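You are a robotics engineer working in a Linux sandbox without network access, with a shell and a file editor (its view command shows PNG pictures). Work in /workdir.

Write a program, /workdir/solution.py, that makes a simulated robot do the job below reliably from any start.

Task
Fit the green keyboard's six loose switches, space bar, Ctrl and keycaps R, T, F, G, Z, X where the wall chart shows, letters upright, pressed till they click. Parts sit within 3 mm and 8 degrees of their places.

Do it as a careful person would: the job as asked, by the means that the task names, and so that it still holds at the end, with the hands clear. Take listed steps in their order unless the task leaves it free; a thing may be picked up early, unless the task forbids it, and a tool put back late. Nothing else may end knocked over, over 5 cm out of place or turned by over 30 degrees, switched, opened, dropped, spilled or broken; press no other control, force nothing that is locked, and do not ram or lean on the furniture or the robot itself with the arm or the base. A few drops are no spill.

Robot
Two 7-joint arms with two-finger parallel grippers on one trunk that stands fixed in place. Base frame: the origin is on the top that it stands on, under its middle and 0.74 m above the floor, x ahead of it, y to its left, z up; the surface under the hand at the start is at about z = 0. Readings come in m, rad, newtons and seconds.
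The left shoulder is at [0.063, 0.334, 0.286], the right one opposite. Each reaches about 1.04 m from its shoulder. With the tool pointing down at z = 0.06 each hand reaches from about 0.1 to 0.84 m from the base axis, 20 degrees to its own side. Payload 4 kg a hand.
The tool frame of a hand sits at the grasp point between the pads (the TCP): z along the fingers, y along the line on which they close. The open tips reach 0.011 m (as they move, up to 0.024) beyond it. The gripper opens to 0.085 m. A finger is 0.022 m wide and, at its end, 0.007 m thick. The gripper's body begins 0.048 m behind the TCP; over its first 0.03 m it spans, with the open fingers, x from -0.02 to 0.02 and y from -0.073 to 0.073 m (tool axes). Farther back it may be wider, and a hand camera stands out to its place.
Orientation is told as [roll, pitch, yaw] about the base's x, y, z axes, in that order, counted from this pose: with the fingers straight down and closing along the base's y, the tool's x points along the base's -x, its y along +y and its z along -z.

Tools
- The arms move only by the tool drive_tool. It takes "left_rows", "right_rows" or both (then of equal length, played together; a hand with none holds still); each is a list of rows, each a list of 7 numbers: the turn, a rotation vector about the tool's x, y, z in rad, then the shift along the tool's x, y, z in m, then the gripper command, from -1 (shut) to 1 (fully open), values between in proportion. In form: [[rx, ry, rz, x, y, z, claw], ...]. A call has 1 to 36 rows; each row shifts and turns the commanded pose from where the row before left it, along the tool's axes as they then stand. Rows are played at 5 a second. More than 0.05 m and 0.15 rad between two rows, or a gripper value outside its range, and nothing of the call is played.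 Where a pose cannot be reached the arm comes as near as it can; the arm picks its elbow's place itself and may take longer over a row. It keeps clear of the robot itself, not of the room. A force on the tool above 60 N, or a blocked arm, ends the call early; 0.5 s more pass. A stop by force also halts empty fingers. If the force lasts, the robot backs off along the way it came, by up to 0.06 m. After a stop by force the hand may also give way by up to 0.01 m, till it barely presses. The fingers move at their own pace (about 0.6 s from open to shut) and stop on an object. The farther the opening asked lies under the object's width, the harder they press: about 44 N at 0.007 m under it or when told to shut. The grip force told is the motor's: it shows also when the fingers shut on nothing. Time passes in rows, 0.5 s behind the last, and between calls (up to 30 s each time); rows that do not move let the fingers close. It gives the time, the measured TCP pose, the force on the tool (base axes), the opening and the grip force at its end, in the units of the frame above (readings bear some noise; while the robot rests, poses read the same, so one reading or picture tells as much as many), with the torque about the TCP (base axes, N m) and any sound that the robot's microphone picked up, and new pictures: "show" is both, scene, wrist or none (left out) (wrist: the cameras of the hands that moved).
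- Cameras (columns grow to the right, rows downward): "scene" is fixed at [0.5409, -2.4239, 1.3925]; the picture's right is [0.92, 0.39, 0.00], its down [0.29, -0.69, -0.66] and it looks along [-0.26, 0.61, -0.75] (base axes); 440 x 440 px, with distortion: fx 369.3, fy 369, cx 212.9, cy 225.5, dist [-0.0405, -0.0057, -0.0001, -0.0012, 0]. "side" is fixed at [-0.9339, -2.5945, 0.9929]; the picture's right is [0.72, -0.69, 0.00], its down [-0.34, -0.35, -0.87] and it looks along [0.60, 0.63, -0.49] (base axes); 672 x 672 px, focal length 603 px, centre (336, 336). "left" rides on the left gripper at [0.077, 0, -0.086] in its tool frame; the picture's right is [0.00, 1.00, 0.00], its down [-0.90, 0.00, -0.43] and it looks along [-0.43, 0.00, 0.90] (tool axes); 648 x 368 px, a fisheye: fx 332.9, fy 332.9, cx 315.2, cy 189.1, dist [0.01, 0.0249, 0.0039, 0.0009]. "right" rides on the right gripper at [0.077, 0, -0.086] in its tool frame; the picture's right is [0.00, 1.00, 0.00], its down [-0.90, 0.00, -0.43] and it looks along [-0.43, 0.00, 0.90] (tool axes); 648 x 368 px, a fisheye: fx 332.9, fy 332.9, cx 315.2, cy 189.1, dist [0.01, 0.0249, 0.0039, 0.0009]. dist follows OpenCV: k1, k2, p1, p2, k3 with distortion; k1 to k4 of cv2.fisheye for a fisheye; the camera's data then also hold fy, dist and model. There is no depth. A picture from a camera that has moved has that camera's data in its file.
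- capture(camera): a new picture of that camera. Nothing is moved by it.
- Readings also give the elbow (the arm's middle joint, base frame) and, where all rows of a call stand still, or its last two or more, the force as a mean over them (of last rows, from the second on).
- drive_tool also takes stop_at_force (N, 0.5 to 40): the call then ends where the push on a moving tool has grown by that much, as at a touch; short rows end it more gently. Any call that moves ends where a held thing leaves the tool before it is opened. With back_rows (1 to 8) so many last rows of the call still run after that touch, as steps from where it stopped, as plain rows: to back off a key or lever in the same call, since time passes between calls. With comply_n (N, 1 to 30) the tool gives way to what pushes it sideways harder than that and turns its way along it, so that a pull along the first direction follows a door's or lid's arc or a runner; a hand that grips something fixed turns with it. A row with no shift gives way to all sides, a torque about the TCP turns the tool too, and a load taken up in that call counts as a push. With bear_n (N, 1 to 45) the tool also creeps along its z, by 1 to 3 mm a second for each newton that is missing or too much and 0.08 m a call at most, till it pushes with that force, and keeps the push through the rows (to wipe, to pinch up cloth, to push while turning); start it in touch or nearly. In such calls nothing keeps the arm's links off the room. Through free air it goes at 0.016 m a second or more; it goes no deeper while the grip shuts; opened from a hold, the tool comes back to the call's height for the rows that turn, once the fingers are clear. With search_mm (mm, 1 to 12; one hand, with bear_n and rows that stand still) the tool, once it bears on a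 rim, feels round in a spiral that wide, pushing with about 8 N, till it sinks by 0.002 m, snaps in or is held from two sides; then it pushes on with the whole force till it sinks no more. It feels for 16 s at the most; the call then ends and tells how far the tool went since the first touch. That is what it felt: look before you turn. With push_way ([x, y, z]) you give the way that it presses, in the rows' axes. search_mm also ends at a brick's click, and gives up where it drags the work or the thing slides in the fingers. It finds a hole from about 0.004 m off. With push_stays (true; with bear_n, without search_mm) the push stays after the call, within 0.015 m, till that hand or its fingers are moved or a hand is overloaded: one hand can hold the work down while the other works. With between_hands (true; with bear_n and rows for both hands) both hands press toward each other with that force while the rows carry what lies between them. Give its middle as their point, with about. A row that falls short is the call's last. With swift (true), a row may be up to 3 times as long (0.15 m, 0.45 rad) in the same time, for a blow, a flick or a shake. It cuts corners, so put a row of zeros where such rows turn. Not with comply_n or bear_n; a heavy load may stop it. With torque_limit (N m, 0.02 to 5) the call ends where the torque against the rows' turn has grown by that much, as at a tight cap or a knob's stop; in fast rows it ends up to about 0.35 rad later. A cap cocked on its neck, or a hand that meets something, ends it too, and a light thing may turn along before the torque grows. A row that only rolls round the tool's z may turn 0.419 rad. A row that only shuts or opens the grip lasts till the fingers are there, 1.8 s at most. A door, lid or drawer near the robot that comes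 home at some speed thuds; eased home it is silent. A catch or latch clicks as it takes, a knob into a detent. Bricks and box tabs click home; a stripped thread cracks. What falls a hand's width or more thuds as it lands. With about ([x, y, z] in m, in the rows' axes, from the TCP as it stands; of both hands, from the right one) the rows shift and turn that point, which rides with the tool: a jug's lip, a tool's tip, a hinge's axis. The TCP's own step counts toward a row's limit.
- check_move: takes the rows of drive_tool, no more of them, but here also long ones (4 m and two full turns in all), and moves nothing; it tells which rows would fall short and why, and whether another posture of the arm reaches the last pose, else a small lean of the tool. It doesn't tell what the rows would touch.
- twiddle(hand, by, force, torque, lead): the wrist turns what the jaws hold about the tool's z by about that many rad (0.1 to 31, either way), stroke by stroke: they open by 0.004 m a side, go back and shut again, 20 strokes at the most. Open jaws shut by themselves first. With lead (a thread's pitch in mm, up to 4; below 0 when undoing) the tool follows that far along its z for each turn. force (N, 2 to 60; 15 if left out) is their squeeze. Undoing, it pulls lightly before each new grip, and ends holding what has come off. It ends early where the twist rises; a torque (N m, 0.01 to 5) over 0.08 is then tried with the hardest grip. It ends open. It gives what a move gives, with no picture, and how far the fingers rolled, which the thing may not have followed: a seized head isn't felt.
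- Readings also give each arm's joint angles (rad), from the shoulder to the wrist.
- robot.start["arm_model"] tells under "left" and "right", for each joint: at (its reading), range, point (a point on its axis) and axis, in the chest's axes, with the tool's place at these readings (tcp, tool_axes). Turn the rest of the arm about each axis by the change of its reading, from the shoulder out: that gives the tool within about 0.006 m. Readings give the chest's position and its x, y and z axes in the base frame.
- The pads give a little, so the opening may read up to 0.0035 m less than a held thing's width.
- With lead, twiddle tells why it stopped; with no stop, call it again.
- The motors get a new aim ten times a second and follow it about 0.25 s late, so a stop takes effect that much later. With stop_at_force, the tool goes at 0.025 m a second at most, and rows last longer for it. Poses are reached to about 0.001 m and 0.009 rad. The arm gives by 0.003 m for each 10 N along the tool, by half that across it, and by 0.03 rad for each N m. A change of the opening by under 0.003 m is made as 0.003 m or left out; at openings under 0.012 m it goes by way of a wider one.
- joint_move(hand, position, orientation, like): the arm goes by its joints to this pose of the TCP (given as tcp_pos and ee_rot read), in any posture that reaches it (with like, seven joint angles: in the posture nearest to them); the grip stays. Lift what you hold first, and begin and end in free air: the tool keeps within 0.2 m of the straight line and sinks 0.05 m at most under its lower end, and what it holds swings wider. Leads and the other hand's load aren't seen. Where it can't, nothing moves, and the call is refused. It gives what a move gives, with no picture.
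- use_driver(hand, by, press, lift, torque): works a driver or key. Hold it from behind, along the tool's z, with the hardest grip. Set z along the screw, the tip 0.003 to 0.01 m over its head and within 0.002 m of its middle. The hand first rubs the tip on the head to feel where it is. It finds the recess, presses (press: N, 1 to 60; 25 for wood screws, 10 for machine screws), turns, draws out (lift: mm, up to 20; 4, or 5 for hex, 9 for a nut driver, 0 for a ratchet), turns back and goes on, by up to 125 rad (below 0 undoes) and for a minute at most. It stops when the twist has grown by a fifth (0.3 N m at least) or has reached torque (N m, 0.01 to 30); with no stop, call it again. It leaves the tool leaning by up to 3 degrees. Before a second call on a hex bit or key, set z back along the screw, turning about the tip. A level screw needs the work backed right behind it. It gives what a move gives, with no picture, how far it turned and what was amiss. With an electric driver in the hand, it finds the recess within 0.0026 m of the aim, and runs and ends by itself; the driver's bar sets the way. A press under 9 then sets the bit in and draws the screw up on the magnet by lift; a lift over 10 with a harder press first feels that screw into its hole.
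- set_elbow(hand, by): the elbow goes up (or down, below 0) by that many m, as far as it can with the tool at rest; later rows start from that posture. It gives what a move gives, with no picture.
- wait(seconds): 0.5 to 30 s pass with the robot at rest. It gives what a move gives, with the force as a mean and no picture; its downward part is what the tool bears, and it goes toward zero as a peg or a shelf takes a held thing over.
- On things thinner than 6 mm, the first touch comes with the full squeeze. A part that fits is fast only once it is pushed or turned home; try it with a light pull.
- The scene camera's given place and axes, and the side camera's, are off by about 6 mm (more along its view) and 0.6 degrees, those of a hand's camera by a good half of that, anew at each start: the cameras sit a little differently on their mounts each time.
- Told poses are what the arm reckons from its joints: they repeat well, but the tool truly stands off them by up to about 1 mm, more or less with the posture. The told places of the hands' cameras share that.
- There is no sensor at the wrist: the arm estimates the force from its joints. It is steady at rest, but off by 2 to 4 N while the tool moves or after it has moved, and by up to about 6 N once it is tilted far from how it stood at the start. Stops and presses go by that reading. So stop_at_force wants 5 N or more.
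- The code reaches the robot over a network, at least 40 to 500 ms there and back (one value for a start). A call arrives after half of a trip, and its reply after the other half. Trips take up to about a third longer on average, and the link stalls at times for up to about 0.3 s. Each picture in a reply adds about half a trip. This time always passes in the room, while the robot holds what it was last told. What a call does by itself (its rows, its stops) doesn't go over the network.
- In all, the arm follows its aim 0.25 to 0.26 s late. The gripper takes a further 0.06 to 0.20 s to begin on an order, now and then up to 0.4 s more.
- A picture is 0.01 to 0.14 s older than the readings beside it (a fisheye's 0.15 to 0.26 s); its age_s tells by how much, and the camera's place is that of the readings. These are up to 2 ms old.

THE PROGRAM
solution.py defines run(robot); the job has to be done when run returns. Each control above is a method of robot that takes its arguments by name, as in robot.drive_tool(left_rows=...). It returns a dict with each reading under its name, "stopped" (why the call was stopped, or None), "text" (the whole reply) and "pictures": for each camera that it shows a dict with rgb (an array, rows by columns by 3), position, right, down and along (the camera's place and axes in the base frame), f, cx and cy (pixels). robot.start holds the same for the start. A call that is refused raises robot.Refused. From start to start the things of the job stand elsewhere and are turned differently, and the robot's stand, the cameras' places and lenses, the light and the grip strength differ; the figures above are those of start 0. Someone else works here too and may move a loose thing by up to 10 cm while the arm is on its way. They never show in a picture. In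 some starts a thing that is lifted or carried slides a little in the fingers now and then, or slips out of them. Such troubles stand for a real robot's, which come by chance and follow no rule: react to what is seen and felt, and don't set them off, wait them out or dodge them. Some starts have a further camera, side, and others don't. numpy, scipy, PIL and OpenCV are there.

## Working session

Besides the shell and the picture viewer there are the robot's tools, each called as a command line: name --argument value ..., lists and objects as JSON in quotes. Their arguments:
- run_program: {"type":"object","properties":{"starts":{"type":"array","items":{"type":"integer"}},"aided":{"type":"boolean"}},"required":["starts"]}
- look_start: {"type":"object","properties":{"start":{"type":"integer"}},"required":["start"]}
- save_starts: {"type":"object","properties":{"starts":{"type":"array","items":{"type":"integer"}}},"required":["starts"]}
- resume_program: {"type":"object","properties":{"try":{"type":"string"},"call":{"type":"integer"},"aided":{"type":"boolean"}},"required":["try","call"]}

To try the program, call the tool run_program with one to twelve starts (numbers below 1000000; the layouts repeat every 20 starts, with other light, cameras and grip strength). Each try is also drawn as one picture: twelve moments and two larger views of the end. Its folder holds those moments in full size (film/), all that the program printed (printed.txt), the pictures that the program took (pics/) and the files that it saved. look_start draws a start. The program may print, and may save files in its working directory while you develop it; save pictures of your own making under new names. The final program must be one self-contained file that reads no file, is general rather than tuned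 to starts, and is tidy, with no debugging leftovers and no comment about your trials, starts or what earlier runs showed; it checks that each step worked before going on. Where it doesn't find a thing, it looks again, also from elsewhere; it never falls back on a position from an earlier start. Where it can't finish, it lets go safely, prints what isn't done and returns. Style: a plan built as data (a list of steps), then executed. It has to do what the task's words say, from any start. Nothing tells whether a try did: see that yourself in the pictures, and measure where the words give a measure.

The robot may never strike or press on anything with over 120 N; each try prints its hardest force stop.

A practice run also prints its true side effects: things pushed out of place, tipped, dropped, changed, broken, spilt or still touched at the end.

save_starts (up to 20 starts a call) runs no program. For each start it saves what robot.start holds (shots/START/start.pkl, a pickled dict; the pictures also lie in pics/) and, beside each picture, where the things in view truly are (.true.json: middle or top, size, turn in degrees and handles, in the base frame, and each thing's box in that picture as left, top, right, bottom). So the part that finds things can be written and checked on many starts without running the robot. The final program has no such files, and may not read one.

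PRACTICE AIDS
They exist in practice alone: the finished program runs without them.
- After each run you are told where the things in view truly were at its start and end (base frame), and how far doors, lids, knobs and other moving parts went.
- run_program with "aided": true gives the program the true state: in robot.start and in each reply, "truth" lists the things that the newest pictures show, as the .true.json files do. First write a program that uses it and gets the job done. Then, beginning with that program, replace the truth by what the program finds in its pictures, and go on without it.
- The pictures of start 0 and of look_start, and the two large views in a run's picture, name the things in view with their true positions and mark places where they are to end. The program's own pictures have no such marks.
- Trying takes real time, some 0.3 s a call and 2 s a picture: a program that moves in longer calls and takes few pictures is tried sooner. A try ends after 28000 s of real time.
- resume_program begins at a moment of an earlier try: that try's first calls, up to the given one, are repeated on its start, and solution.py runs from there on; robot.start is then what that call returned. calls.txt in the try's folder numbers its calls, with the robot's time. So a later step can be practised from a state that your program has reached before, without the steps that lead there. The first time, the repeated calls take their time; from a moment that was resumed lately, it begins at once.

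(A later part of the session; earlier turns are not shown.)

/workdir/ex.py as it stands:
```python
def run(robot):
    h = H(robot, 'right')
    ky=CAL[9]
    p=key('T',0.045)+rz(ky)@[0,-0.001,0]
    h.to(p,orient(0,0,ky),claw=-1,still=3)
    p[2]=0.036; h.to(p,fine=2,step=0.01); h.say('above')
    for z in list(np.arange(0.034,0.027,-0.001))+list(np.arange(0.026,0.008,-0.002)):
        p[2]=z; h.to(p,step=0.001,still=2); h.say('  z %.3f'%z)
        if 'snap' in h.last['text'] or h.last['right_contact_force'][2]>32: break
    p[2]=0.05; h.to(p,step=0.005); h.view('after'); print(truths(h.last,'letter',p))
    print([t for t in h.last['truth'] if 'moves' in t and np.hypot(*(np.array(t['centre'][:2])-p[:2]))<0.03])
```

run_program --starts '[41,44]'

```text
start 41: the program ran to its end; ended at 337 s after 222 calls; force stops 0; side effects: none; picture: runs/020_start41/film.png
truly, at the start (base frame, m): red key switch middle [0.394, 0.019, 0.01], turned -123.0 degrees; red key switch middle [0.395, -0.016, 0.01], turned -101.0 degrees; red key switch middle [0.399, -0.048, 0.01], turned -90.0 degrees; red key switch middle [0.426, 0.02, 0.01], turned -73.0 degrees; brown key switch middle [0.428, -0.011, 0.01], turned -76.0 degrees; brown key switch middle [0.43, -0.047, 0.01], turned -79.0 degrees; letter keycap middle [0.382, 0.187, 0.009], turned -65.0 degrees; letter keycap middle [0.383, 0.151, 0.009], turned -91.0 degrees; letter keycap middle [0.385, 0.118, 0.009], turned -70.0 degrees; letter keycap middle [0.416, 0.189, 0.009], turned -85.0 degrees; letter keycap middle [0.42, 0.154, 0.009], turned -70.0 degrees; letter keycap middle [0.42, 0.118, 0.009], turned -76.0 degrees; space bar middle [0.383, -0.214, 0.005], turned 96.0 degrees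; control keycap middle [0.274, -0.163, 0.005], turned -98.0 degrees; kettle lid middle [0.611, 0.354, 0.215], turned to -0.0 degrees (shut 0.0, open 82.0); keycap middle [0.52, -0.08, 0.028], turned -81.0 degrees
truly, at the end (base frame, m): red key switch middle [0.394, 0.019, 0.01], turned -123.0 degrees; red key switch middle [0.395, -0.016, 0.01], turned -101.0 degrees; red key switch middle [0.399, -0.048, 0.01], turned -90.0 degrees; red key switch middle [0.426, 0.02, 0.01], turned -73.0 degrees; brown key switch middle [0.428, -0.011, 0.01], turned -76.0 degrees; brown key switch middle [0.43, -0.047, 0.01], turned -79.0 degrees; letter keycap middle [0.382, 0.188, 0.009], turned -63.0 degrees; letter keycap middle [0.383, 0.153, 0.009], turned -89.0 degrees; letter keycap middle [0.387, 0.122, 0.009], turned -71.0 degrees; letter keycap middle [0.415, 0.192, 0.009], turned -84.0 degrees; letter keycap middle [0.251, 0.139, 0.029], turned -94.0 degrees; letter keycap middle [0.421, 0.12, 0.009], turned -74.0 degrees; space bar middle [0.383, -0.214, 0.005], turned 96.0 degrees; control keycap middle [0.274, -0.163, 0.005], turned -98.0 degrees; letter keycap middle [0.271, 0.111, 0.029], turned -90.0 degrees; letter keycap middle [0.27, 0.131, 0.029], turned -79.0 degrees
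truly, parts that move: kettle lid turns from 0 (shut) to 82 (open) degrees: -0 at the start, -0 to -0 on the way, -0 at the end; home key socket slides from 0 (shut) to 0 (open) mm: -0 at the start, -0 to -0 on the way, -0 at the end; right key socket slides from 0 (shut) to 0 (open) mm: -0 at the start, -0 to -0 on the way, -0 at the end; end key socket slides from 0 (shut) to 0 (open) mm: -0 at the start, -0 to -0 on the way, -0 at the end; switch stem slides from 0 (shut) to 3 (open) mm: -0 at the start, -0 to 3.2 on the way, 2.1 at the end; zero key socket slides from 0 (shut) to 0 (open) mm: -0 at the start, -0 to -0 on the way, -0 at the end; minus key socket slides from 0 (shut) to 0 (open) mm: -0 at the start, -0 to -0 on the way, -0 at the end; quote key socket slides from 0 (shut) to 0 (open) mm: -0 at the start, -0 to -0 on the way, -0 at the end
pick R 0.94 0.95 ztri 13.1 z 13.3 off [-0.1  0.4 -1.6] -0.5 [ 0.2  0.5 -0.3] w 14.0 0.0
R True own [ 0.23 -0.54 -0.3 ] [-2.21 -0.22 -0.29] 0.49 -1.099
   set [-0.3  0.3 -0. ] -0.3 -> [ 0.7 -2.  19.6] 44.7 0.48
   press heard: pop [[18.4, 0.1], [15.1, -0.1], [10.8, 0.2], [8.9, 0.3], [7.1, 1.1], [5.6, 2.0]] [ 2.8 -0.8 19. ] 131.3 kb [-0.3  0.2  0. ]
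pick T 0.96 0.94 ztri 14.5 z 13.3 off [ 0.6  1.7 -0.2] 6.8 [ 0.6  2.8 -0.2] w 14.4 0.8
T True own [ 0.62 -2.84 -0.23] [ 3.51  0.38 -0.24] 0.53 -3.07
   set [-0.3 -0.2 -0.5] 0.0 -> [ 1.4  2.1 19.6] -80.9 0.44
   press  [[19.1, -0.2], [14.9, 0.3], [11.3, 1.4], [8.9, 1.3], [7.2, 1.7], [5.5, 1.1]] [-3.8 -0.2 19. ] 5.3 kb [-0.1 -0.1  0. ]
pick F 0.56 0.51 ztri 8.0 z 13.1 off [ 0.3  0.7 -1.2] 5.0 [ 0.6  1.1 -0.2] w 14.4 0.8
F True own [ 0.6  -1.09 -0.21] [ 1.62 -4.01 -0.22] 0.45 -2.241
   set [ 0.2  0.4 -0.3] 0.9 -> [-0.4  0.1 19.6] -62.8 0.51
   press heard: pop [[18.3, 0.3], [14.3, 0.4], [9.9, 0.1], [8.6, 1.2], [7.0, 1.3], [6.3, 4.9]] [-0.3  0.5 19. ] -62.4 kb [0.2 0.2 0. ]
pick G 0.9 0.92 ztri 15.7 z 13.2 off [ 0.4  0.1 -1.2] 3.4 [0.4 0.7 0.1] w 14.0 0.3
G True own [ 0.39 -0.67  0.1 ] [-0.36 -4.25  0.09] 0.42 -2.032
   set [-0.1 -0.5 -1.2] -0.8 -> [ 1.1 -2.5 19.6] -104.7 0.43
   press  [[17.1, -0.9], [13.3, -0.2], [9.5, -0.7], [7.4, -0.6], [5.6, -1.0], [5.4, 2.6]] [ 1.5 -2.5 19. ] -104.8 kb [-0.2  0.   0. ]
pick Z 0.95 0.96 ztri 12.6 z 13.4 off [ 1.3  0.8 -2.3] 4.6 [ 1.7  0.1 -2.1] w 16.0 16.9
Z True own [ 1.69 -0.06 -2.11] [ 0.25  0.09 -2.1 ] 0.93 -0.034
Z the right arm stopped: stopped in row 2 (right hand): the held thing left the tool; the commanded pose is now the measured one
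pick X 0.96 0.97 ztri 13.1 z 13.4 off [ 0.7 -0.2 -1.3] 0.2 [ 1.1 -0.1 -0.6] w 14.0 0.1
X True own [ 1.12  0.08 -0.6 ] [ 0.32  0.96 -0.6 ] 0.58 -0.57
   set [0.1 0.6 0.6] 0.4 -> [ 2.7 -0.6 19.6] 129.7 0.52
   press heard: pop [[18.8, -1.1], [14.7, -0.7], [11.2, 0.1], [8.8, 1.5], [7.3, 3.0], [6.5, 4.6]] [ 3.   0.5 19. ] 132.2 kb [-0.2  0.1  0. ]

start 44: the program ran to its end; ended at 326 s after 229 calls; force stops 0; side effects: none; picture: runs/020_start44/film.png
truly, at the start (base frame, m): red key switch middle [0.382, 0.013, 0.01], turned -120.0 degrees; red key switch middle [0.384, -0.021, 0.01], turned -99.0 degrees; red key switch middle [0.388, -0.053, 0.01], turned -88.0 degrees; red key switch middle [0.414, 0.015, 0.01], turned -71.0 degrees; brown key switch middle [0.417, -0.015, 0.01], turned -74.0 degrees; brown key switch middle [0.42, -0.051, 0.01], turned -76.0 degrees; letter keycap middle [0.382, 0.167, 0.009], turned -67.0 degrees; letter keycap middle [0.382, 0.131, 0.009], turned -93.0 degrees; letter keycap middle [0.384, 0.099, 0.009], turned -72.0 degrees; letter keycap middle [0.417, 0.168, 0.009], turned -87.0 degrees; letter keycap middle [0.419, 0.133, 0.009], turned -71.0 degrees; letter keycap middle [0.418, 0.097, 0.009], turned -78.0 degrees; space bar middle [0.381, -0.203, 0.005], turned 90.0 degrees; control keycap middle [0.279, -0.307, 0.005], turned 53.0 degrees; kettle lid middle [0.611, 0.354, 0.215], turned to -0.0 degrees (shut 0.0, open 82.0); kettle middle [0.61, 0.326, 0.114], turned -90.0 degrees
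truly, at the end (base frame, m): red key switch middle [0.382, 0.013, 0.01], turned -120.0 degrees; red key switch middle [0.384, -0.021, 0.01], turned -99.0 degrees; red key switch middle [0.388, -0.053, 0.01], turned -88.0 degrees; red key switch middle [0.414, 0.015, 0.01], turned -71.0 degrees; brown key switch middle [0.417, -0.015, 0.01], turned -74.0 degrees; brown key switch middle [0.42, -0.051, 0.01], turned -76.0 degrees; letter keycap middle [0.383, 0.169, 0.009], turned -66.0 degrees; letter keycap middle [0.293, 0.079, 0.028], turned -87.0 degrees; letter keycap middle [0.385, 0.098, 0.009], turned -72.0 degrees; letter keycap middle [0.418, 0.17, 0.009], turned -87.0 degrees; letter keycap middle [0.252, 0.138, 0.028], turned -87.0 degrees; letter keycap middle [0.42, 0.1, 0.009], turned -77.0 degrees; space bar middle [0.381, -0.203, 0.005], turned 90.0 degrees; control keycap middle [0.279, -0.307, 0.005], turned 53.0 degrees; letter keycap middle [0.272, 0.111, 0.029], turned -91.0 degrees; letter keycap middle [0.271, 0.13, 0.028], turned -90.0 degrees
truly, parts that move: kettle lid turns from 0 (shut) to 82 (open) degrees: -0 at the start, -0 to -0 on the way, -0 at the end; home key socket slides from 0 (shut) to 0 (open) mm: -0 at the start, -0 to -0 on the way, -0 at the end; right key socket slides from 0 (shut) to 0 (open) mm: -0 at the start, -0 to -0 on the way, -0 at the end; end key socket slides from 0 (shut) to 0 (open) mm: -0 at the start, -0 to -0 on the way, -0 at the end; minus key socket slides from 0 (shut) to 0 (open) mm: -0 at the start, -0 to -0 on the way, -0 at the end; zero key socket slides from 0 (shut) to 0 (open) mm: -0 at the start, -0 to -0 on the way, -0 at the end; quote key socket slides from 0 (shut) to 0 (open)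 mm: -0 at the start, -0 to -0 on the way, -0 at the end; shift key socket slides from 0 (shut) to 0 (open) mm: -0 at the start, -0 to -0 on the way, -0 at the end
pick R 0.94 0.92 ztri 13.8 z 13.3 off [ 0.7  0.1 -1.4] 1.6 [ 0.8  0.1 -0.1] w 14.0 0.1
R True own [ 0.76 -0.1  -0.1 ] [ 4.29 -0.86 -0.11] 0.46 -3.043
   set [ 0.1 -0.1  0. ] 0.6 -> [ 1.5 -0.1 19.6] -9.2 0.5
   press heard: pop [[18.6, 2.0], [14.8, 2.2], [10.6, 2.0], [8.9, 2.4], [7.2, 2.9], [6.6, 6.1]] [ 1.9 -2.1 19. ] 50.5 kb [-0.2  0.1  0. ]
pick T 0.97 0.94 ztri 13.1 z 13.5 off [ 0.6 -0.3 -3.8] 0.9 [ 0.6 -0.3 -3.8] w 16.0 18.2
T True own [ 0.53  0.32 -3.8 ] [ 0.9   0.04 -3.81] 0.94 -0.0
   set [ 0.3  0.  -0.3] 0.7 -> [-0.4  0.1 19.6] 0.4 0.94
   press heard: snap [[18.9, 1.3], [17.4, 7.0], [17.1, 13.2], [16.0, 15.2]] [-0.3  0.1 19. ] 0.3 kb [ 0.2 -0.2  0. ]
pick F 0.96 0.94 ztri 13.0 z 13.3 off [ 0.9  0.6 -1.2] 4.4 [ 1.6  0.4 -0.4] w 14.3 1.1
F True own [ 1.62 -0.44 -0.41] [ 4.07 -1.58 -0.42] 0.49 -2.887
   set [ 0.2  0.4 -0.5] 1.9 -> [ 0.4 -2.  19.6] -44.4 0.53
   press heard: pop [[18.4, 1.1], [14.5, 1.2], [10.4, 1.6], [8.2, 1.7], [6.5, 2.2], [6.5, 5.4]] [ 0.7 -2.  19. ] -45.3 kb [-0.4  0.2  0. ]
pick G 0.93 0.94 ztri 13.5 z 13.2 off [ 0.2 -0.7 -1.5] 2.7 [ 0.6 -0.  -0.1] w 14.0 0.8
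G True own [ 0.63  0.   -0.1 ] [-2.95 -4.   -0.09] 0.37 -2.068
   set [ 0.3 -0.6 -1.3] -0.2 -> [ 0.6 -2.8 19.6] -110.6 0.48
   press  [[17.4, 0.5], [13.7, 0.8], [10.0, 0.5], [7.9, 1.0], [6.7, 3.3], [6.5, 7.1]] [ 1.  -3.5 19. ] -115.0 kb [-0.2 -0.   0. ]
pick Z 0.97 0.96 ztri 13.3 z 13.4 off [ 0.4 -0.4 -4.4] 1.2 [ 0.4 -0.4 -4.4] w 16.0 17.1
Z True own [ 0.43  0.44 -4.4 ] [ 0.48 -0.18 -4.4 ] 0.94 -0.001
   set [-0.1  0.1 -0.7] 1.5 -> [-0.3  0.2 19.6] -0.4 0.96
   press heard: snap [[17.7, 1.4], [17.1, 6.6], [16.8, 13.6], [16.0, 16.2]] [-0.3 -0.1 19. ] -0.1 kb [-0.2  0.1  0. ]
pick X 0.96 0.97 ztri 14.6 z 13.2 off [ 0.1  0.6 -1.4] 4.5 [ 0.5  1.2 -0.5] w 14.3 1.0
X True own [ 0.51 -1.21 -0.51] [ 0.15 -0.9  -0.51] 0.53 -0.595
   set [-0.4  0.5 -1.4] 0.9 -> [ 2.6 -0.6 19.6] 128.5 0.53
   press  [[17.2, 0.7], [13.5, 0.7], [9.9, 1.1], [8.2, 1.8], [7.0, 4.9], [6.7, 7.1]] [ 2.6  1.7 19. ] -116.2 kb [-0.  -0.1  0. ]
```

```bash
cd /workdir; ls; ls runs; cat mk.sh; cat src/a_core.py
```

```text
base.py
cal0.npy
dev.py
ex.py
exlib.py
mk.sh
mos.py
pics
runs
shots
solution.py
src
start0
t1.py
t2.py
t3.py
t4.py
v
vis.py
002_start0
003_start0
003_start1
003_start2
003_start5
004_start0
005_start0
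006_start0
007_start0
008_start0
009_start0
010_start0
011_start0
012_start0
013_start22
013_start23
013_start26
013_start28
013_start33
013_start38
014_start41
014_start44
014_start47
014_start51
014_start55
014_start58
015_start41
015_start47
016_start47
017_start47
018_start47
019_start47
020_start41
020_start44
cat src/[a-h]_*.py src/exlib.py src/ex.py > solution.py
"""Fit the loose switches and keycaps to the keyboard as the wall chart shows.

The right hand does the work and its camera does the measuring; the left hand is
parked.  Lengths are in metres and angles in radians, in the robot's base frame.
"""
from dataclasses import dataclass

import cv2
import numpy as np
from scipy import ndimage
from scipy.optimize import least_squares
from scipy.spatial.transform import Rotation

MM = 0.001
UP = np.array([0.0, 0.0, 1.0])
DOWN = np.diag([-1.0, 1.0, -1.0])
TIP = 24 * MM                                # fingertips beyond the TCP, jaws nearly shut
CARRY_HEIGHT = 50 * MM                       # of the fingertips; a held part clears the keycaps
CAMERA_MOUNT = np.array([0.077, 0.0, -0.086])
CAMERA_AXES = Rotation.from_rotvec([0, -0.4445, 0]).as_matrix() @ np.array(
    [[0.0, -1.0, 0.0], [1.0, 0.0, 0.0], [0.0, 0.0, 1.0]])


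class Trouble(Exception):
    """A step did not work out."""


def spin(yaw):
    c, s = np.cos(yaw), np.sin(yaw)
    return np.array([[c, -s, 0.0], [s, c, 0.0], [0.0, 0.0, 1.0]])


def attitude(yaw=0.0, pitch=0.0, roll=0.0):
    """Tool axes for an orientation as the robot tells it."""
    return Rotation.from_euler("xyz", [roll, pitch, yaw]).as_matrix() @ DOWN


def wrap(angle, period=2 * np.pi):
    return (angle + period / 2) % period - period / 2


def at_height(point, z):
    return np.array([point[0], point[1], z])


def apart(a, b):
    """Distance of two points as seen from above."""
    return float(np.hypot(a[0] - b[0], a[1] - b[1]))


# ---------------------------------------------------------------- pictures

class View:
    """A picture of a hand's fisheye camera, with the camera's pose."""

    GRIPPER = np.array([[262, 208], [364, 208], [398, 262], [470, 300], [535, 368],
                        [90, 368], [155, 300], [228, 262]], np.int32)

    def __init__(self, picture, mount_error=np.zeros(6)):
        self.picture = picture
        self.rgb = picture["rgb"].astype(np.float32)
        axes = np.column_stack([picture["right"], picture["down"], picture["along"]])
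        self.told_axes = Rotation.from_matrix(axes).as_matrix()
        self.told_place = np.array(picture["position"])
        self.tool_axes = self.told_axes @ CAMERA_AXES.T
        self.tcp = self.told_place - self.tool_axes @ CAMERA_MOUNT
        self.tip = self.tcp + TIP * self.tool_axes[:, 2]
        self.free = np.zeros(self.rgb.shape[:2], np.uint8)
        self.free[3:-3, 3:-3] = 1
        cv2.fillPoly(self.free, [self.GRIPPER], 0)
        self.correct(mount_error)

    def correct(self, mount_error):
        self.axes = self.told_axes @ Rotation.from_rotvec(mount_error[3:]).as_matrix()
        self.place = self.told_place + self.told_axes @ mount_error[:3]
        return self

    def project(self, points):
        pic, k = self.picture, self.picture["dist"]
        local = (points - self.place) @ self.axes
        radius = np.hypot(local[..., 0], local[..., 1]) + 1e-12
        angle = np.arctan2(radius, local[..., 2])
        a2 = angle * angle
        scale = angle * (1 + a2 * (k[0] + a2 * (k[1] + a2 * (k[2] + a2 * k[3])))) / radius
        return np.stack([pic["f"] * local[..., 0] * scale + pic["cx"],
                         pic["fy"] * local[..., 1] * scale + pic["cy"]], -1)

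    def sample(self, points):
        """Colours at a 2-D array of points."""
        pixels = self.project(points).astype(np.float32)
        return np.maximum(cv2.remap(self.rgb, pixels, None, cv2.INTER_CUBIC), 0)

    def shows(self, points):
        """Which points lie in the picture and clear of the gripper."""
        pixels = np.rint(self.project(points)).astype(int)
        rows, columns = self.free.shape
        return self.free[np.clip(pixels[..., 1], 0, rows - 1),
                         np.clip(pixels[..., 0], 0, columns - 1)] > 0


def patch(centre, yaw, half_width, half_height, step):
    """Grid of points on a level plane; the yaw's direction is up in it."""
    across, along = (np.arange(-round(h / step), round(h / step) + 1) * step
                     for h in (half_width, half_height))
    axes = spin(yaw)
    return centre - across[None, :, None] * axes[:, 1] - along[:, None, None] * axes[:, 0]


# ---------------------------------------------------------------- motion

class Arm:
    """Moves one hand's fingertips to absolute poses: a point, a yaw and a lean about the jaws' line."""

    def __init__(self, robot, side):
        self.robot, self.side = robot, side
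        self.mount_error = np.zeros(6)
        self.claw, self.yaw, self.lean = 1.0, 0.0, 0.0
        self.heard = ""
        self.reply = robot.start
        self.offset, self.looks = np.zeros(3), 0      # from the told TCP to the camera's idea of it
        self.resync()

    def read(self, name):
        return np.array(self.reply[f"{self.side}_{name}"])

    @property
    def axes(self):
        return attitude(*self.read("ee_rot")[::-1])

    @property
    def tip(self):
        """Where the fingertips are, in the frame of the camera's told poses."""
        return self.read("tcp_pos") + self.offset + TIP * self.axes[:, 2]

    @property
    def opening(self):
        return float(self.read("opening"))

    def resync(self):
        """Take the measured pose as the commanded one."""
        self.aim, self.aim_axes, self.trim = self.tip, self.axes, np.zeros(3)
        self.yaw += wrap(np.arctan2(-self.axes[0, 1], self.axes[1, 1]) - self.yaw)
        self.lean = float(np.arcsin(self.axes[2, 0]))

    def rows(self, tip, yaw=None, lean=None, step=0.04):
        """Rows that take the fingertips along a straight line."""
        start = np.array([*self.aim, self.yaw, self.lean])
        self.yaw, self.lean = self.yaw if yaw is None else yaw, self.lean if lean is None else lean
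        way = np.array([*(tip + self.trim), self.yaw, self.lean]) - start
        count = int(np.ceil(max(np.linalg.norm(way[:3]) / step, np.linalg.norm(way[3:]) / 0.13, 1e-6)))
        rows = []
        for k in range(1, count + 1):
            pose = start + way * k / count
            axes = attitude(*pose[3:])
            turn = Rotation.from_matrix(self.aim_axes.T @ axes).as_rotvec()
            shift = self.aim_axes.T @ (pose[:3] - self.aim - TIP * (axes - self.aim_axes)[:, 2])
            rows.append([*map(float, turn), *map(float, shift), self.claw])
            self.aim, self.aim_axes = pose[:3], axes
        return rows

    def play(self, rows, rest=1, **options):
        rows = rows + [[0.0] * 6 + [self.claw]] * rest
        for first in range(0, len(rows), 36):
            self.reply = self.robot.drive_tool(**{self.side + "_rows": rows[first:first + 36]},
                                               **(options if first + 36 >= len(rows) else {}))
            self.heard += " ".join(line for line in self.reply["text"].splitlines() if line.startswith("heard"))
            if self.reply["stopped"]:
                self.resync()
                raise Trouble(f"the {self.side} arm stopped: {self.reply['stopped']}")

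    def move(self, tip, yaw=None, lean=None, step=0.04, rest=1):
        self.play(self.rows(np.asarray(tip), yaw, lean, step), rest)

    def set_jaws(self, width):
        """Ask for an opening; the next rows carry the order."""
        self.claw = float(np.clip(width / 0.0425 - 1, -1, 1))

    def jaws(self, width, rest=3):
        self.set_jaws(width)
        self.play([], rest)

    def settle(self, tip, tolerance=0.25 * MM, tries=4):
        """Move to a point in free air and take out what the joints' friction leaves."""
        self.move(tip, step=0.01)
        for _ in range(tries):
            error = tip - self.tip
            if np.linalg.norm(error) < tolerance:
                break
            self.trim = np.clip(self.trim + 0.7 * error, -1.5 * MM, 1.5 * MM)
            self.move(tip)

    def travel(self, tip, yaw, lean=0.0, height=CARRY_HEIGHT):
        """Rows that go up, across at a safe height and down."""
        self.trim = np.zeros(3)
        rows = self.rows(at_height(self.aim, height), step=0.015) if self.aim[2] < height - MM else []
        over = at_height(tip, max(height, tip[2]))
        rows += self.rows(over, yaw, lean, 0.03)
        return rows + (self.rows(tip, step=0.015) if tip[2] < height else [])

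    def look(self, rows=()):
        self.play(list(rows), 2, show="wrist")
        view = View(self.reply["pictures"][self.side], self.mount_error)
        self.looks += 1
        change = (view.tcp - self.read("tcp_pos") - self.offset) / self.looks
        self.offset, self.aim = self.offset + change, self.aim + change
        return view
```

```bash
cd /workdir; cat src/b_keyboard.py
```

```text
# ---------------------------------------------------------------- picture tools

def brightness(rgb):
    return np.log(rgb[..., 0] + 0.5 * rgb[..., 1] + 12)


def redness(rgb):
    return np.log(rgb[..., 0] + 10) - np.log(rgb[..., 1] + 10)


def contrast(values, seen, size, limit):
    """Values less their surroundings within `size` pixels; zero where unseen."""
    seen = seen.astype(np.float32)
    level = cv2.GaussianBlur(values * seen, (0, 0), size) / (cv2.GaussianBlur(seen, (0, 0), size) + 1e-6)
    return np.clip(values - level, -limit, limit) * seen


def mosaic(views, points, slant=1.3):
    """Colours at the points, each from the nearest view that sees it steeply enough."""
    rgb = np.zeros(points.shape, np.float32)
    best = np.full(points.shape[:-1], slant)
    for view in views:
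        rays = points - view.place
        steep = np.hypot(rays[..., 0], rays[..., 1]) / -rays[..., 2]
        better = (steep < best) & view.shows(points)
        rgb[better], best[better] = view.sample(points)[better], steep[better]
    return rgb, best < slant


def find_edges(view, points, normals, reach, feature):
    """Along each normal: the offset at which the feature rises most, and how steeply."""
    step, pad = 0.1 * MM, 8
    offsets = np.arange(-round(reach / step) - pad, round(reach / step) + pad + 1) * step
    line = points[:, None] + offsets[None, :, None] * normals[:, None]
    sideways = np.cross(normals, UP)[:, None] * 0.5 * MM
    profile = sum(feature(view.sample(line + k * sideways)) for k in (-1, 0, 1)) / 3
    rise = ndimage.gaussian_filter1d(profile, 3, axis=1, order=1)[:, pad - 1:1 - pad]
    peak, each = rise[:, 1:-1].argmax(1) + 1, np.arange(len(points))
    before, top, after = (rise[each, peak + k] for k in (-1, 0, 1))
    fraction = np.clip(0.5 * (before - after) / np.minimum(before - 2 * top + after, -1e-9), -1, 1)
    is_peak = (top >= before) & (top >= after) & (top > 0)
    return offsets[pad - 1:][peak] + step * fraction, np.where(is_peak, top, 0)


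def outline(half_length, half_width, per_side):
    """Points along the sides of a rectangle, and the outward normals there."""
    points, normals = [], []
    for normal in np.array([[1.0, 0, 0], [-1, 0, 0], [0, 1, 0], [0, -1, 0]]):
        out, span = (half_length, half_width) if normal[0] else (half_width, half_length)
        for s in np.linspace(-1, 1, per_side) * (span - 2.5 * MM):
            points.append(normal * out + s * np.cross(normal, UP))
            normals.append(normal)
    return np.array(points), np.array(normals)


def rigid_step(arms, normals, offsets, scale):
    """Small shift, turn and growth that move points by the offsets along their normals."""
    design = np.column_stack([normals[:, :2], np.cross(arms, normals)[:, 2], np.ones(len(arms))])
    prior = np.diag([0.01, 0.01, 1e-4, 0.5])
    fit = least_squares(lambda x: np.concatenate([design @ x - offsets, prior @ x]), np.zeros(4),
                        loss="cauchy", f_scale=scale, x_scale=[MM, MM, 0.02, MM])
    return fit.x, fit.fun[:len(arms)]


# ---------------------------------------------------------------- the keyboard

PITCH = 19.05 * MM
LAYOUT = ("Esc 1 2 3 4 5 6 7 8 9 0 - = Back:2 Home",
          "Tab:1.5 Q W E R T Y U I O P [ ] \\:1.5 PgUp",
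          "Caps:1.75 A S D F G H J K L ; ' Enter:2.25 PgDn",
          "Shift:2.25 Z X C V B N M , . / RShift:1.75 Up End",
          "Ctrl:1.25 Sys:1.25 Alt:1.25 Space:6.25 RAlt Fn RCtrl Left Down Right")


def key_places():
    """Each key's middle in the keyboard's frame: x away from the typist, y to the left."""
    places = {}
    for row, text in enumerate(LAYOUT):
        left = 8.0
        for name, _, width in (word.partition(":") for word in text.split()):
            width = float(width or 1)
            places[name] = np.array([2 - row, left - width / 2, 0]) * PITCH
            left -= width
    return places


KEYS = key_places()
SOCKET_HALF = 6.64 * MM
HOUSING_HALF = 6.45 * MM
RIM_INNER = np.array([2, 7.5]) * PITCH + 10.3 * MM
RIM_OUTER = RIM_INNER + 5.9 * MM
# Heights: of the plate over the table, and of the rest over the plate.
PLATE, RIM, HOUSING, STEM, CAP_TOP = 13.9 * MM, 5.9 * MM, 5.6 * MM, 9.2 * MM, 19.0 * MM


class Keyboard:
    """Where the keyboard is and what is fitted to it."""

    def __init__(self):
        self.centre, self.yaw = np.array([0.0, 0.0, PLATE]), 0.0
        self.sockets = {name for name, place in KEYS.items() if place[1] < -1.7 * PITCH}
        self.caps = set("QWEASD")

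    def to_base(self, points):
        return points @ spin(self.yaw).T + self.centre

    def to_own(self, points):
        return (points - self.centre) @ spin(self.yaw)

    def key(self, name, height=0.0):
        return self.to_base(KEYS[name] + height * UP)

    def covers(self, point, margin=0.0):
        return bool(np.all(np.abs(self.to_own(point)[:2]) < RIM_OUTER + margin))

    def bare_stems(self):
        return sorted(set(KEYS) - self.sockets - self.caps)

    def patterns(self, step):
        """Expected look at three heights: (height, feature, its limit, pattern)."""
        grid = patch(np.zeros(3), 0, RIM_OUTER[1] + 5 * MM, RIM_OUTER[0] + 5 * MM, step)[..., :2]

        def squares(names, half):
            return sum(np.all(np.abs(grid - KEYS[n][:2]) < half, -1) for n in names) * np.float32(1)

        rim = np.all(np.abs(grid) < RIM_OUTER, -1) & np.any(np.abs(grid) > RIM_INNER, -1)
        layers = ((0.0, brightness, 0.5, -squares(self.sockets, SOCKET_HALF)),
                  (RIM, brightness, 0.5, 0.7 * squares(set(KEYS) - self.sockets, HOUSING_HALF) - rim),
                  (STEM - MM, redness, 0.3, 3 * squares(self.bare_stems(), 2.2 * MM)))
        whole = np.ones(grid.shape[:2])
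        return [(height, feature, limit, contrast(pattern.astype(np.float32), whole, 6 * MM / step, 9))
                for height, feature, limit, pattern in layers]

    def match(self, views, middle, reach, yaws, step=1.25 * MM):
        """Best fit of the pattern around a point: (contrast, centre, yaw)."""
        layers = self.patterns(step)
        size = reach + float(np.hypot(*RIM_OUTER)) + 10 * MM
        images = []
        for height, feature, limit, _ in layers:
            rgb, seen = mosaic(views, patch(at_height(middle, self.centre[2] + height), 0, size, size, step))
            images.append(contrast(feature(rgb), seen, 6 * MM / step, limit))
        rows, columns = layers[0][3].shape
        spare, half = round(reach / step), len(seen) // 2
        best = (-np.inf,)
        for yaw in yaws:
            warp = cv2.getRotationMatrix2D((half, half), -np.degrees(yaw), 1)
            warp[:, 2] += np.array([columns // 2, rows // 2]) + spare - half
            turned = [cv2.warpAffine(image, warp, (columns + 2 * spare, rows + 2 * spare))
                      for image in images + [seen.astype(np.float32)]]
            score = sum(cv2.matchTemplate(image, layer[3], cv2.TM_CCORR)
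                        for image, layer in zip(turned, layers))
            _, top, _, (column, row) = cv2.minMaxLoc(score)
            if top > best[0]:
                shown = turned[-1][row:row + rows, column:column + columns]
                energy = sum((layer[3] ** 2 * shown).sum() for layer in layers)
                shift = spin(yaw) @ [(spare - row) * step, (spare - column) * step, 0]
                best = (top, top / (energy + 300), at_height(middle, self.centre[2]) + shift, yaw)
        return best[1:]

    def socket_edges(self, view, reach):
        """Rims of the empty sockets in a view: own points, own normals, offsets found."""
        ring, outward = outline(SOCKET_HALF, SOCKET_HALF, 3)
        points = np.concatenate([KEYS[name] + ring for name in sorted(self.sockets)])
        normals = np.tile(outward, (len(self.sockets), 1))
        placed = self.to_base(points)
        offsets, rise = find_edges(view, placed, normals @ spin(self.yaw).T, reach,
                                   lambda rgb: np.sqrt(rgb[..., 0] + 5))
        rays = placed - view.place
        good = view.shows(placed) & (rise > 0.04) & (np.hypot(*rays[:, :2].T) < -1.2 * rays[:, 2])
        return points[good], normals[good], offsets[good]

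    def stem_offsets(self, view, reach):
        """Red stems in a view, in the same form as socket_edges."""
        points, normals, offsets = [], [], []
        for name in self.bare_stems():
            middle = self.key(name, STEM - 1.5 * MM)
            grid = patch(middle, self.yaw, reach + 3 * MM, reach + 3 * MM, 0.3 * MM)
            if apart(middle, view.place) > view.place[2] - middle[2] or not view.shows(grid).all():
                continue
            red = redness(view.sample(grid))
            red = cv2.GaussianBlur(red - np.median(red), (0, 0), 1.5)
            if red.max() > 0.3:
                weight = np.maximum(red - 0.4 * red.max(), 0)
                found = (grid * weight[..., None]).sum((0, 1)) / weight.sum()
                points += [KEYS[name]] * 2
                normals += [[1.0, 0, 0], [0, 1.0, 0]]
                offsets += list(self.to_own(found)[:2] - KEYS[name][:2])
        return np.reshape(points, (-1, 3)), np.reshape(normals, (-1, 3)), np.array(offsets)

    def refine(self, view, marks, reaches=(4 * MM, 2 * MM, 1.2 * MM)):
        """Fit the pose to socket_edges or stem_offsets; tells whether enough of them agree."""
        for reach in reaches:
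            points, normals, offsets = marks(view, reach)
            if len(points) < 12:
                return False
            (dx, dy, turn, _), misfit = rigid_step(points, normals, offsets, reach / 6)
            self.centre = self.to_base(np.array([dx, dy, 0]))
            self.yaw += turn
        return bool(np.mean(np.abs(misfit) < 0.6 * MM) > 0.6)


def calibrate(views, keyboard):
    """Find how the camera sits on its mount from views of the sockets; sets the keyboard's pose."""
    def measure(view, reach):
        points, normals, offsets = keyboard.socket_edges(view, reach)
        found = keyboard.to_base(points + offsets[:, None] * normals)
        pixels = view.project(found)
        along = view.project(found + np.cross(normals, UP) @ spin(keyboard.yaw).T * 1e-4) - pixels
        return points, pixels, along[:, ::-1] * [1, -1] / np.linalg.norm(along, axis=1)[:, None]

    def misfit(x):
        keyboard.centre, keyboard.yaw = x[6:9], x[9]
        return np.concatenate([((view.correct(x[:6]).project(keyboard.to_base(points)) - pixels) * across).sum(1)
                               for view, (points, pixels, across) in zip(views, marks)])

    x = np.array([*np.zeros(6), *keyboard.centre, keyboard.yaw])
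    marks = []
    for view in views:
        _, keyboard.centre, keyboard.yaw = keyboard.match([view], x[6:9], 20 * MM, x[9] + np.arange(-2, 3) * 0.02)
        keyboard.refine(view, keyboard.socket_edges)
        marks.append(measure(view, 1.5 * MM))
    for _ in range(3):
        x = least_squares(misfit, x, loss="cauchy", f_scale=0.5, x_scale=MM).x
        left = misfit(x)
        marks = [measure(view, 1.0 * MM) for view in views]
    if len(left) < 60 * len(views) or np.median(np.abs(left)) > 0.5:
        raise Trouble("the camera's views of the sockets do not agree")
    return x[:6]
```

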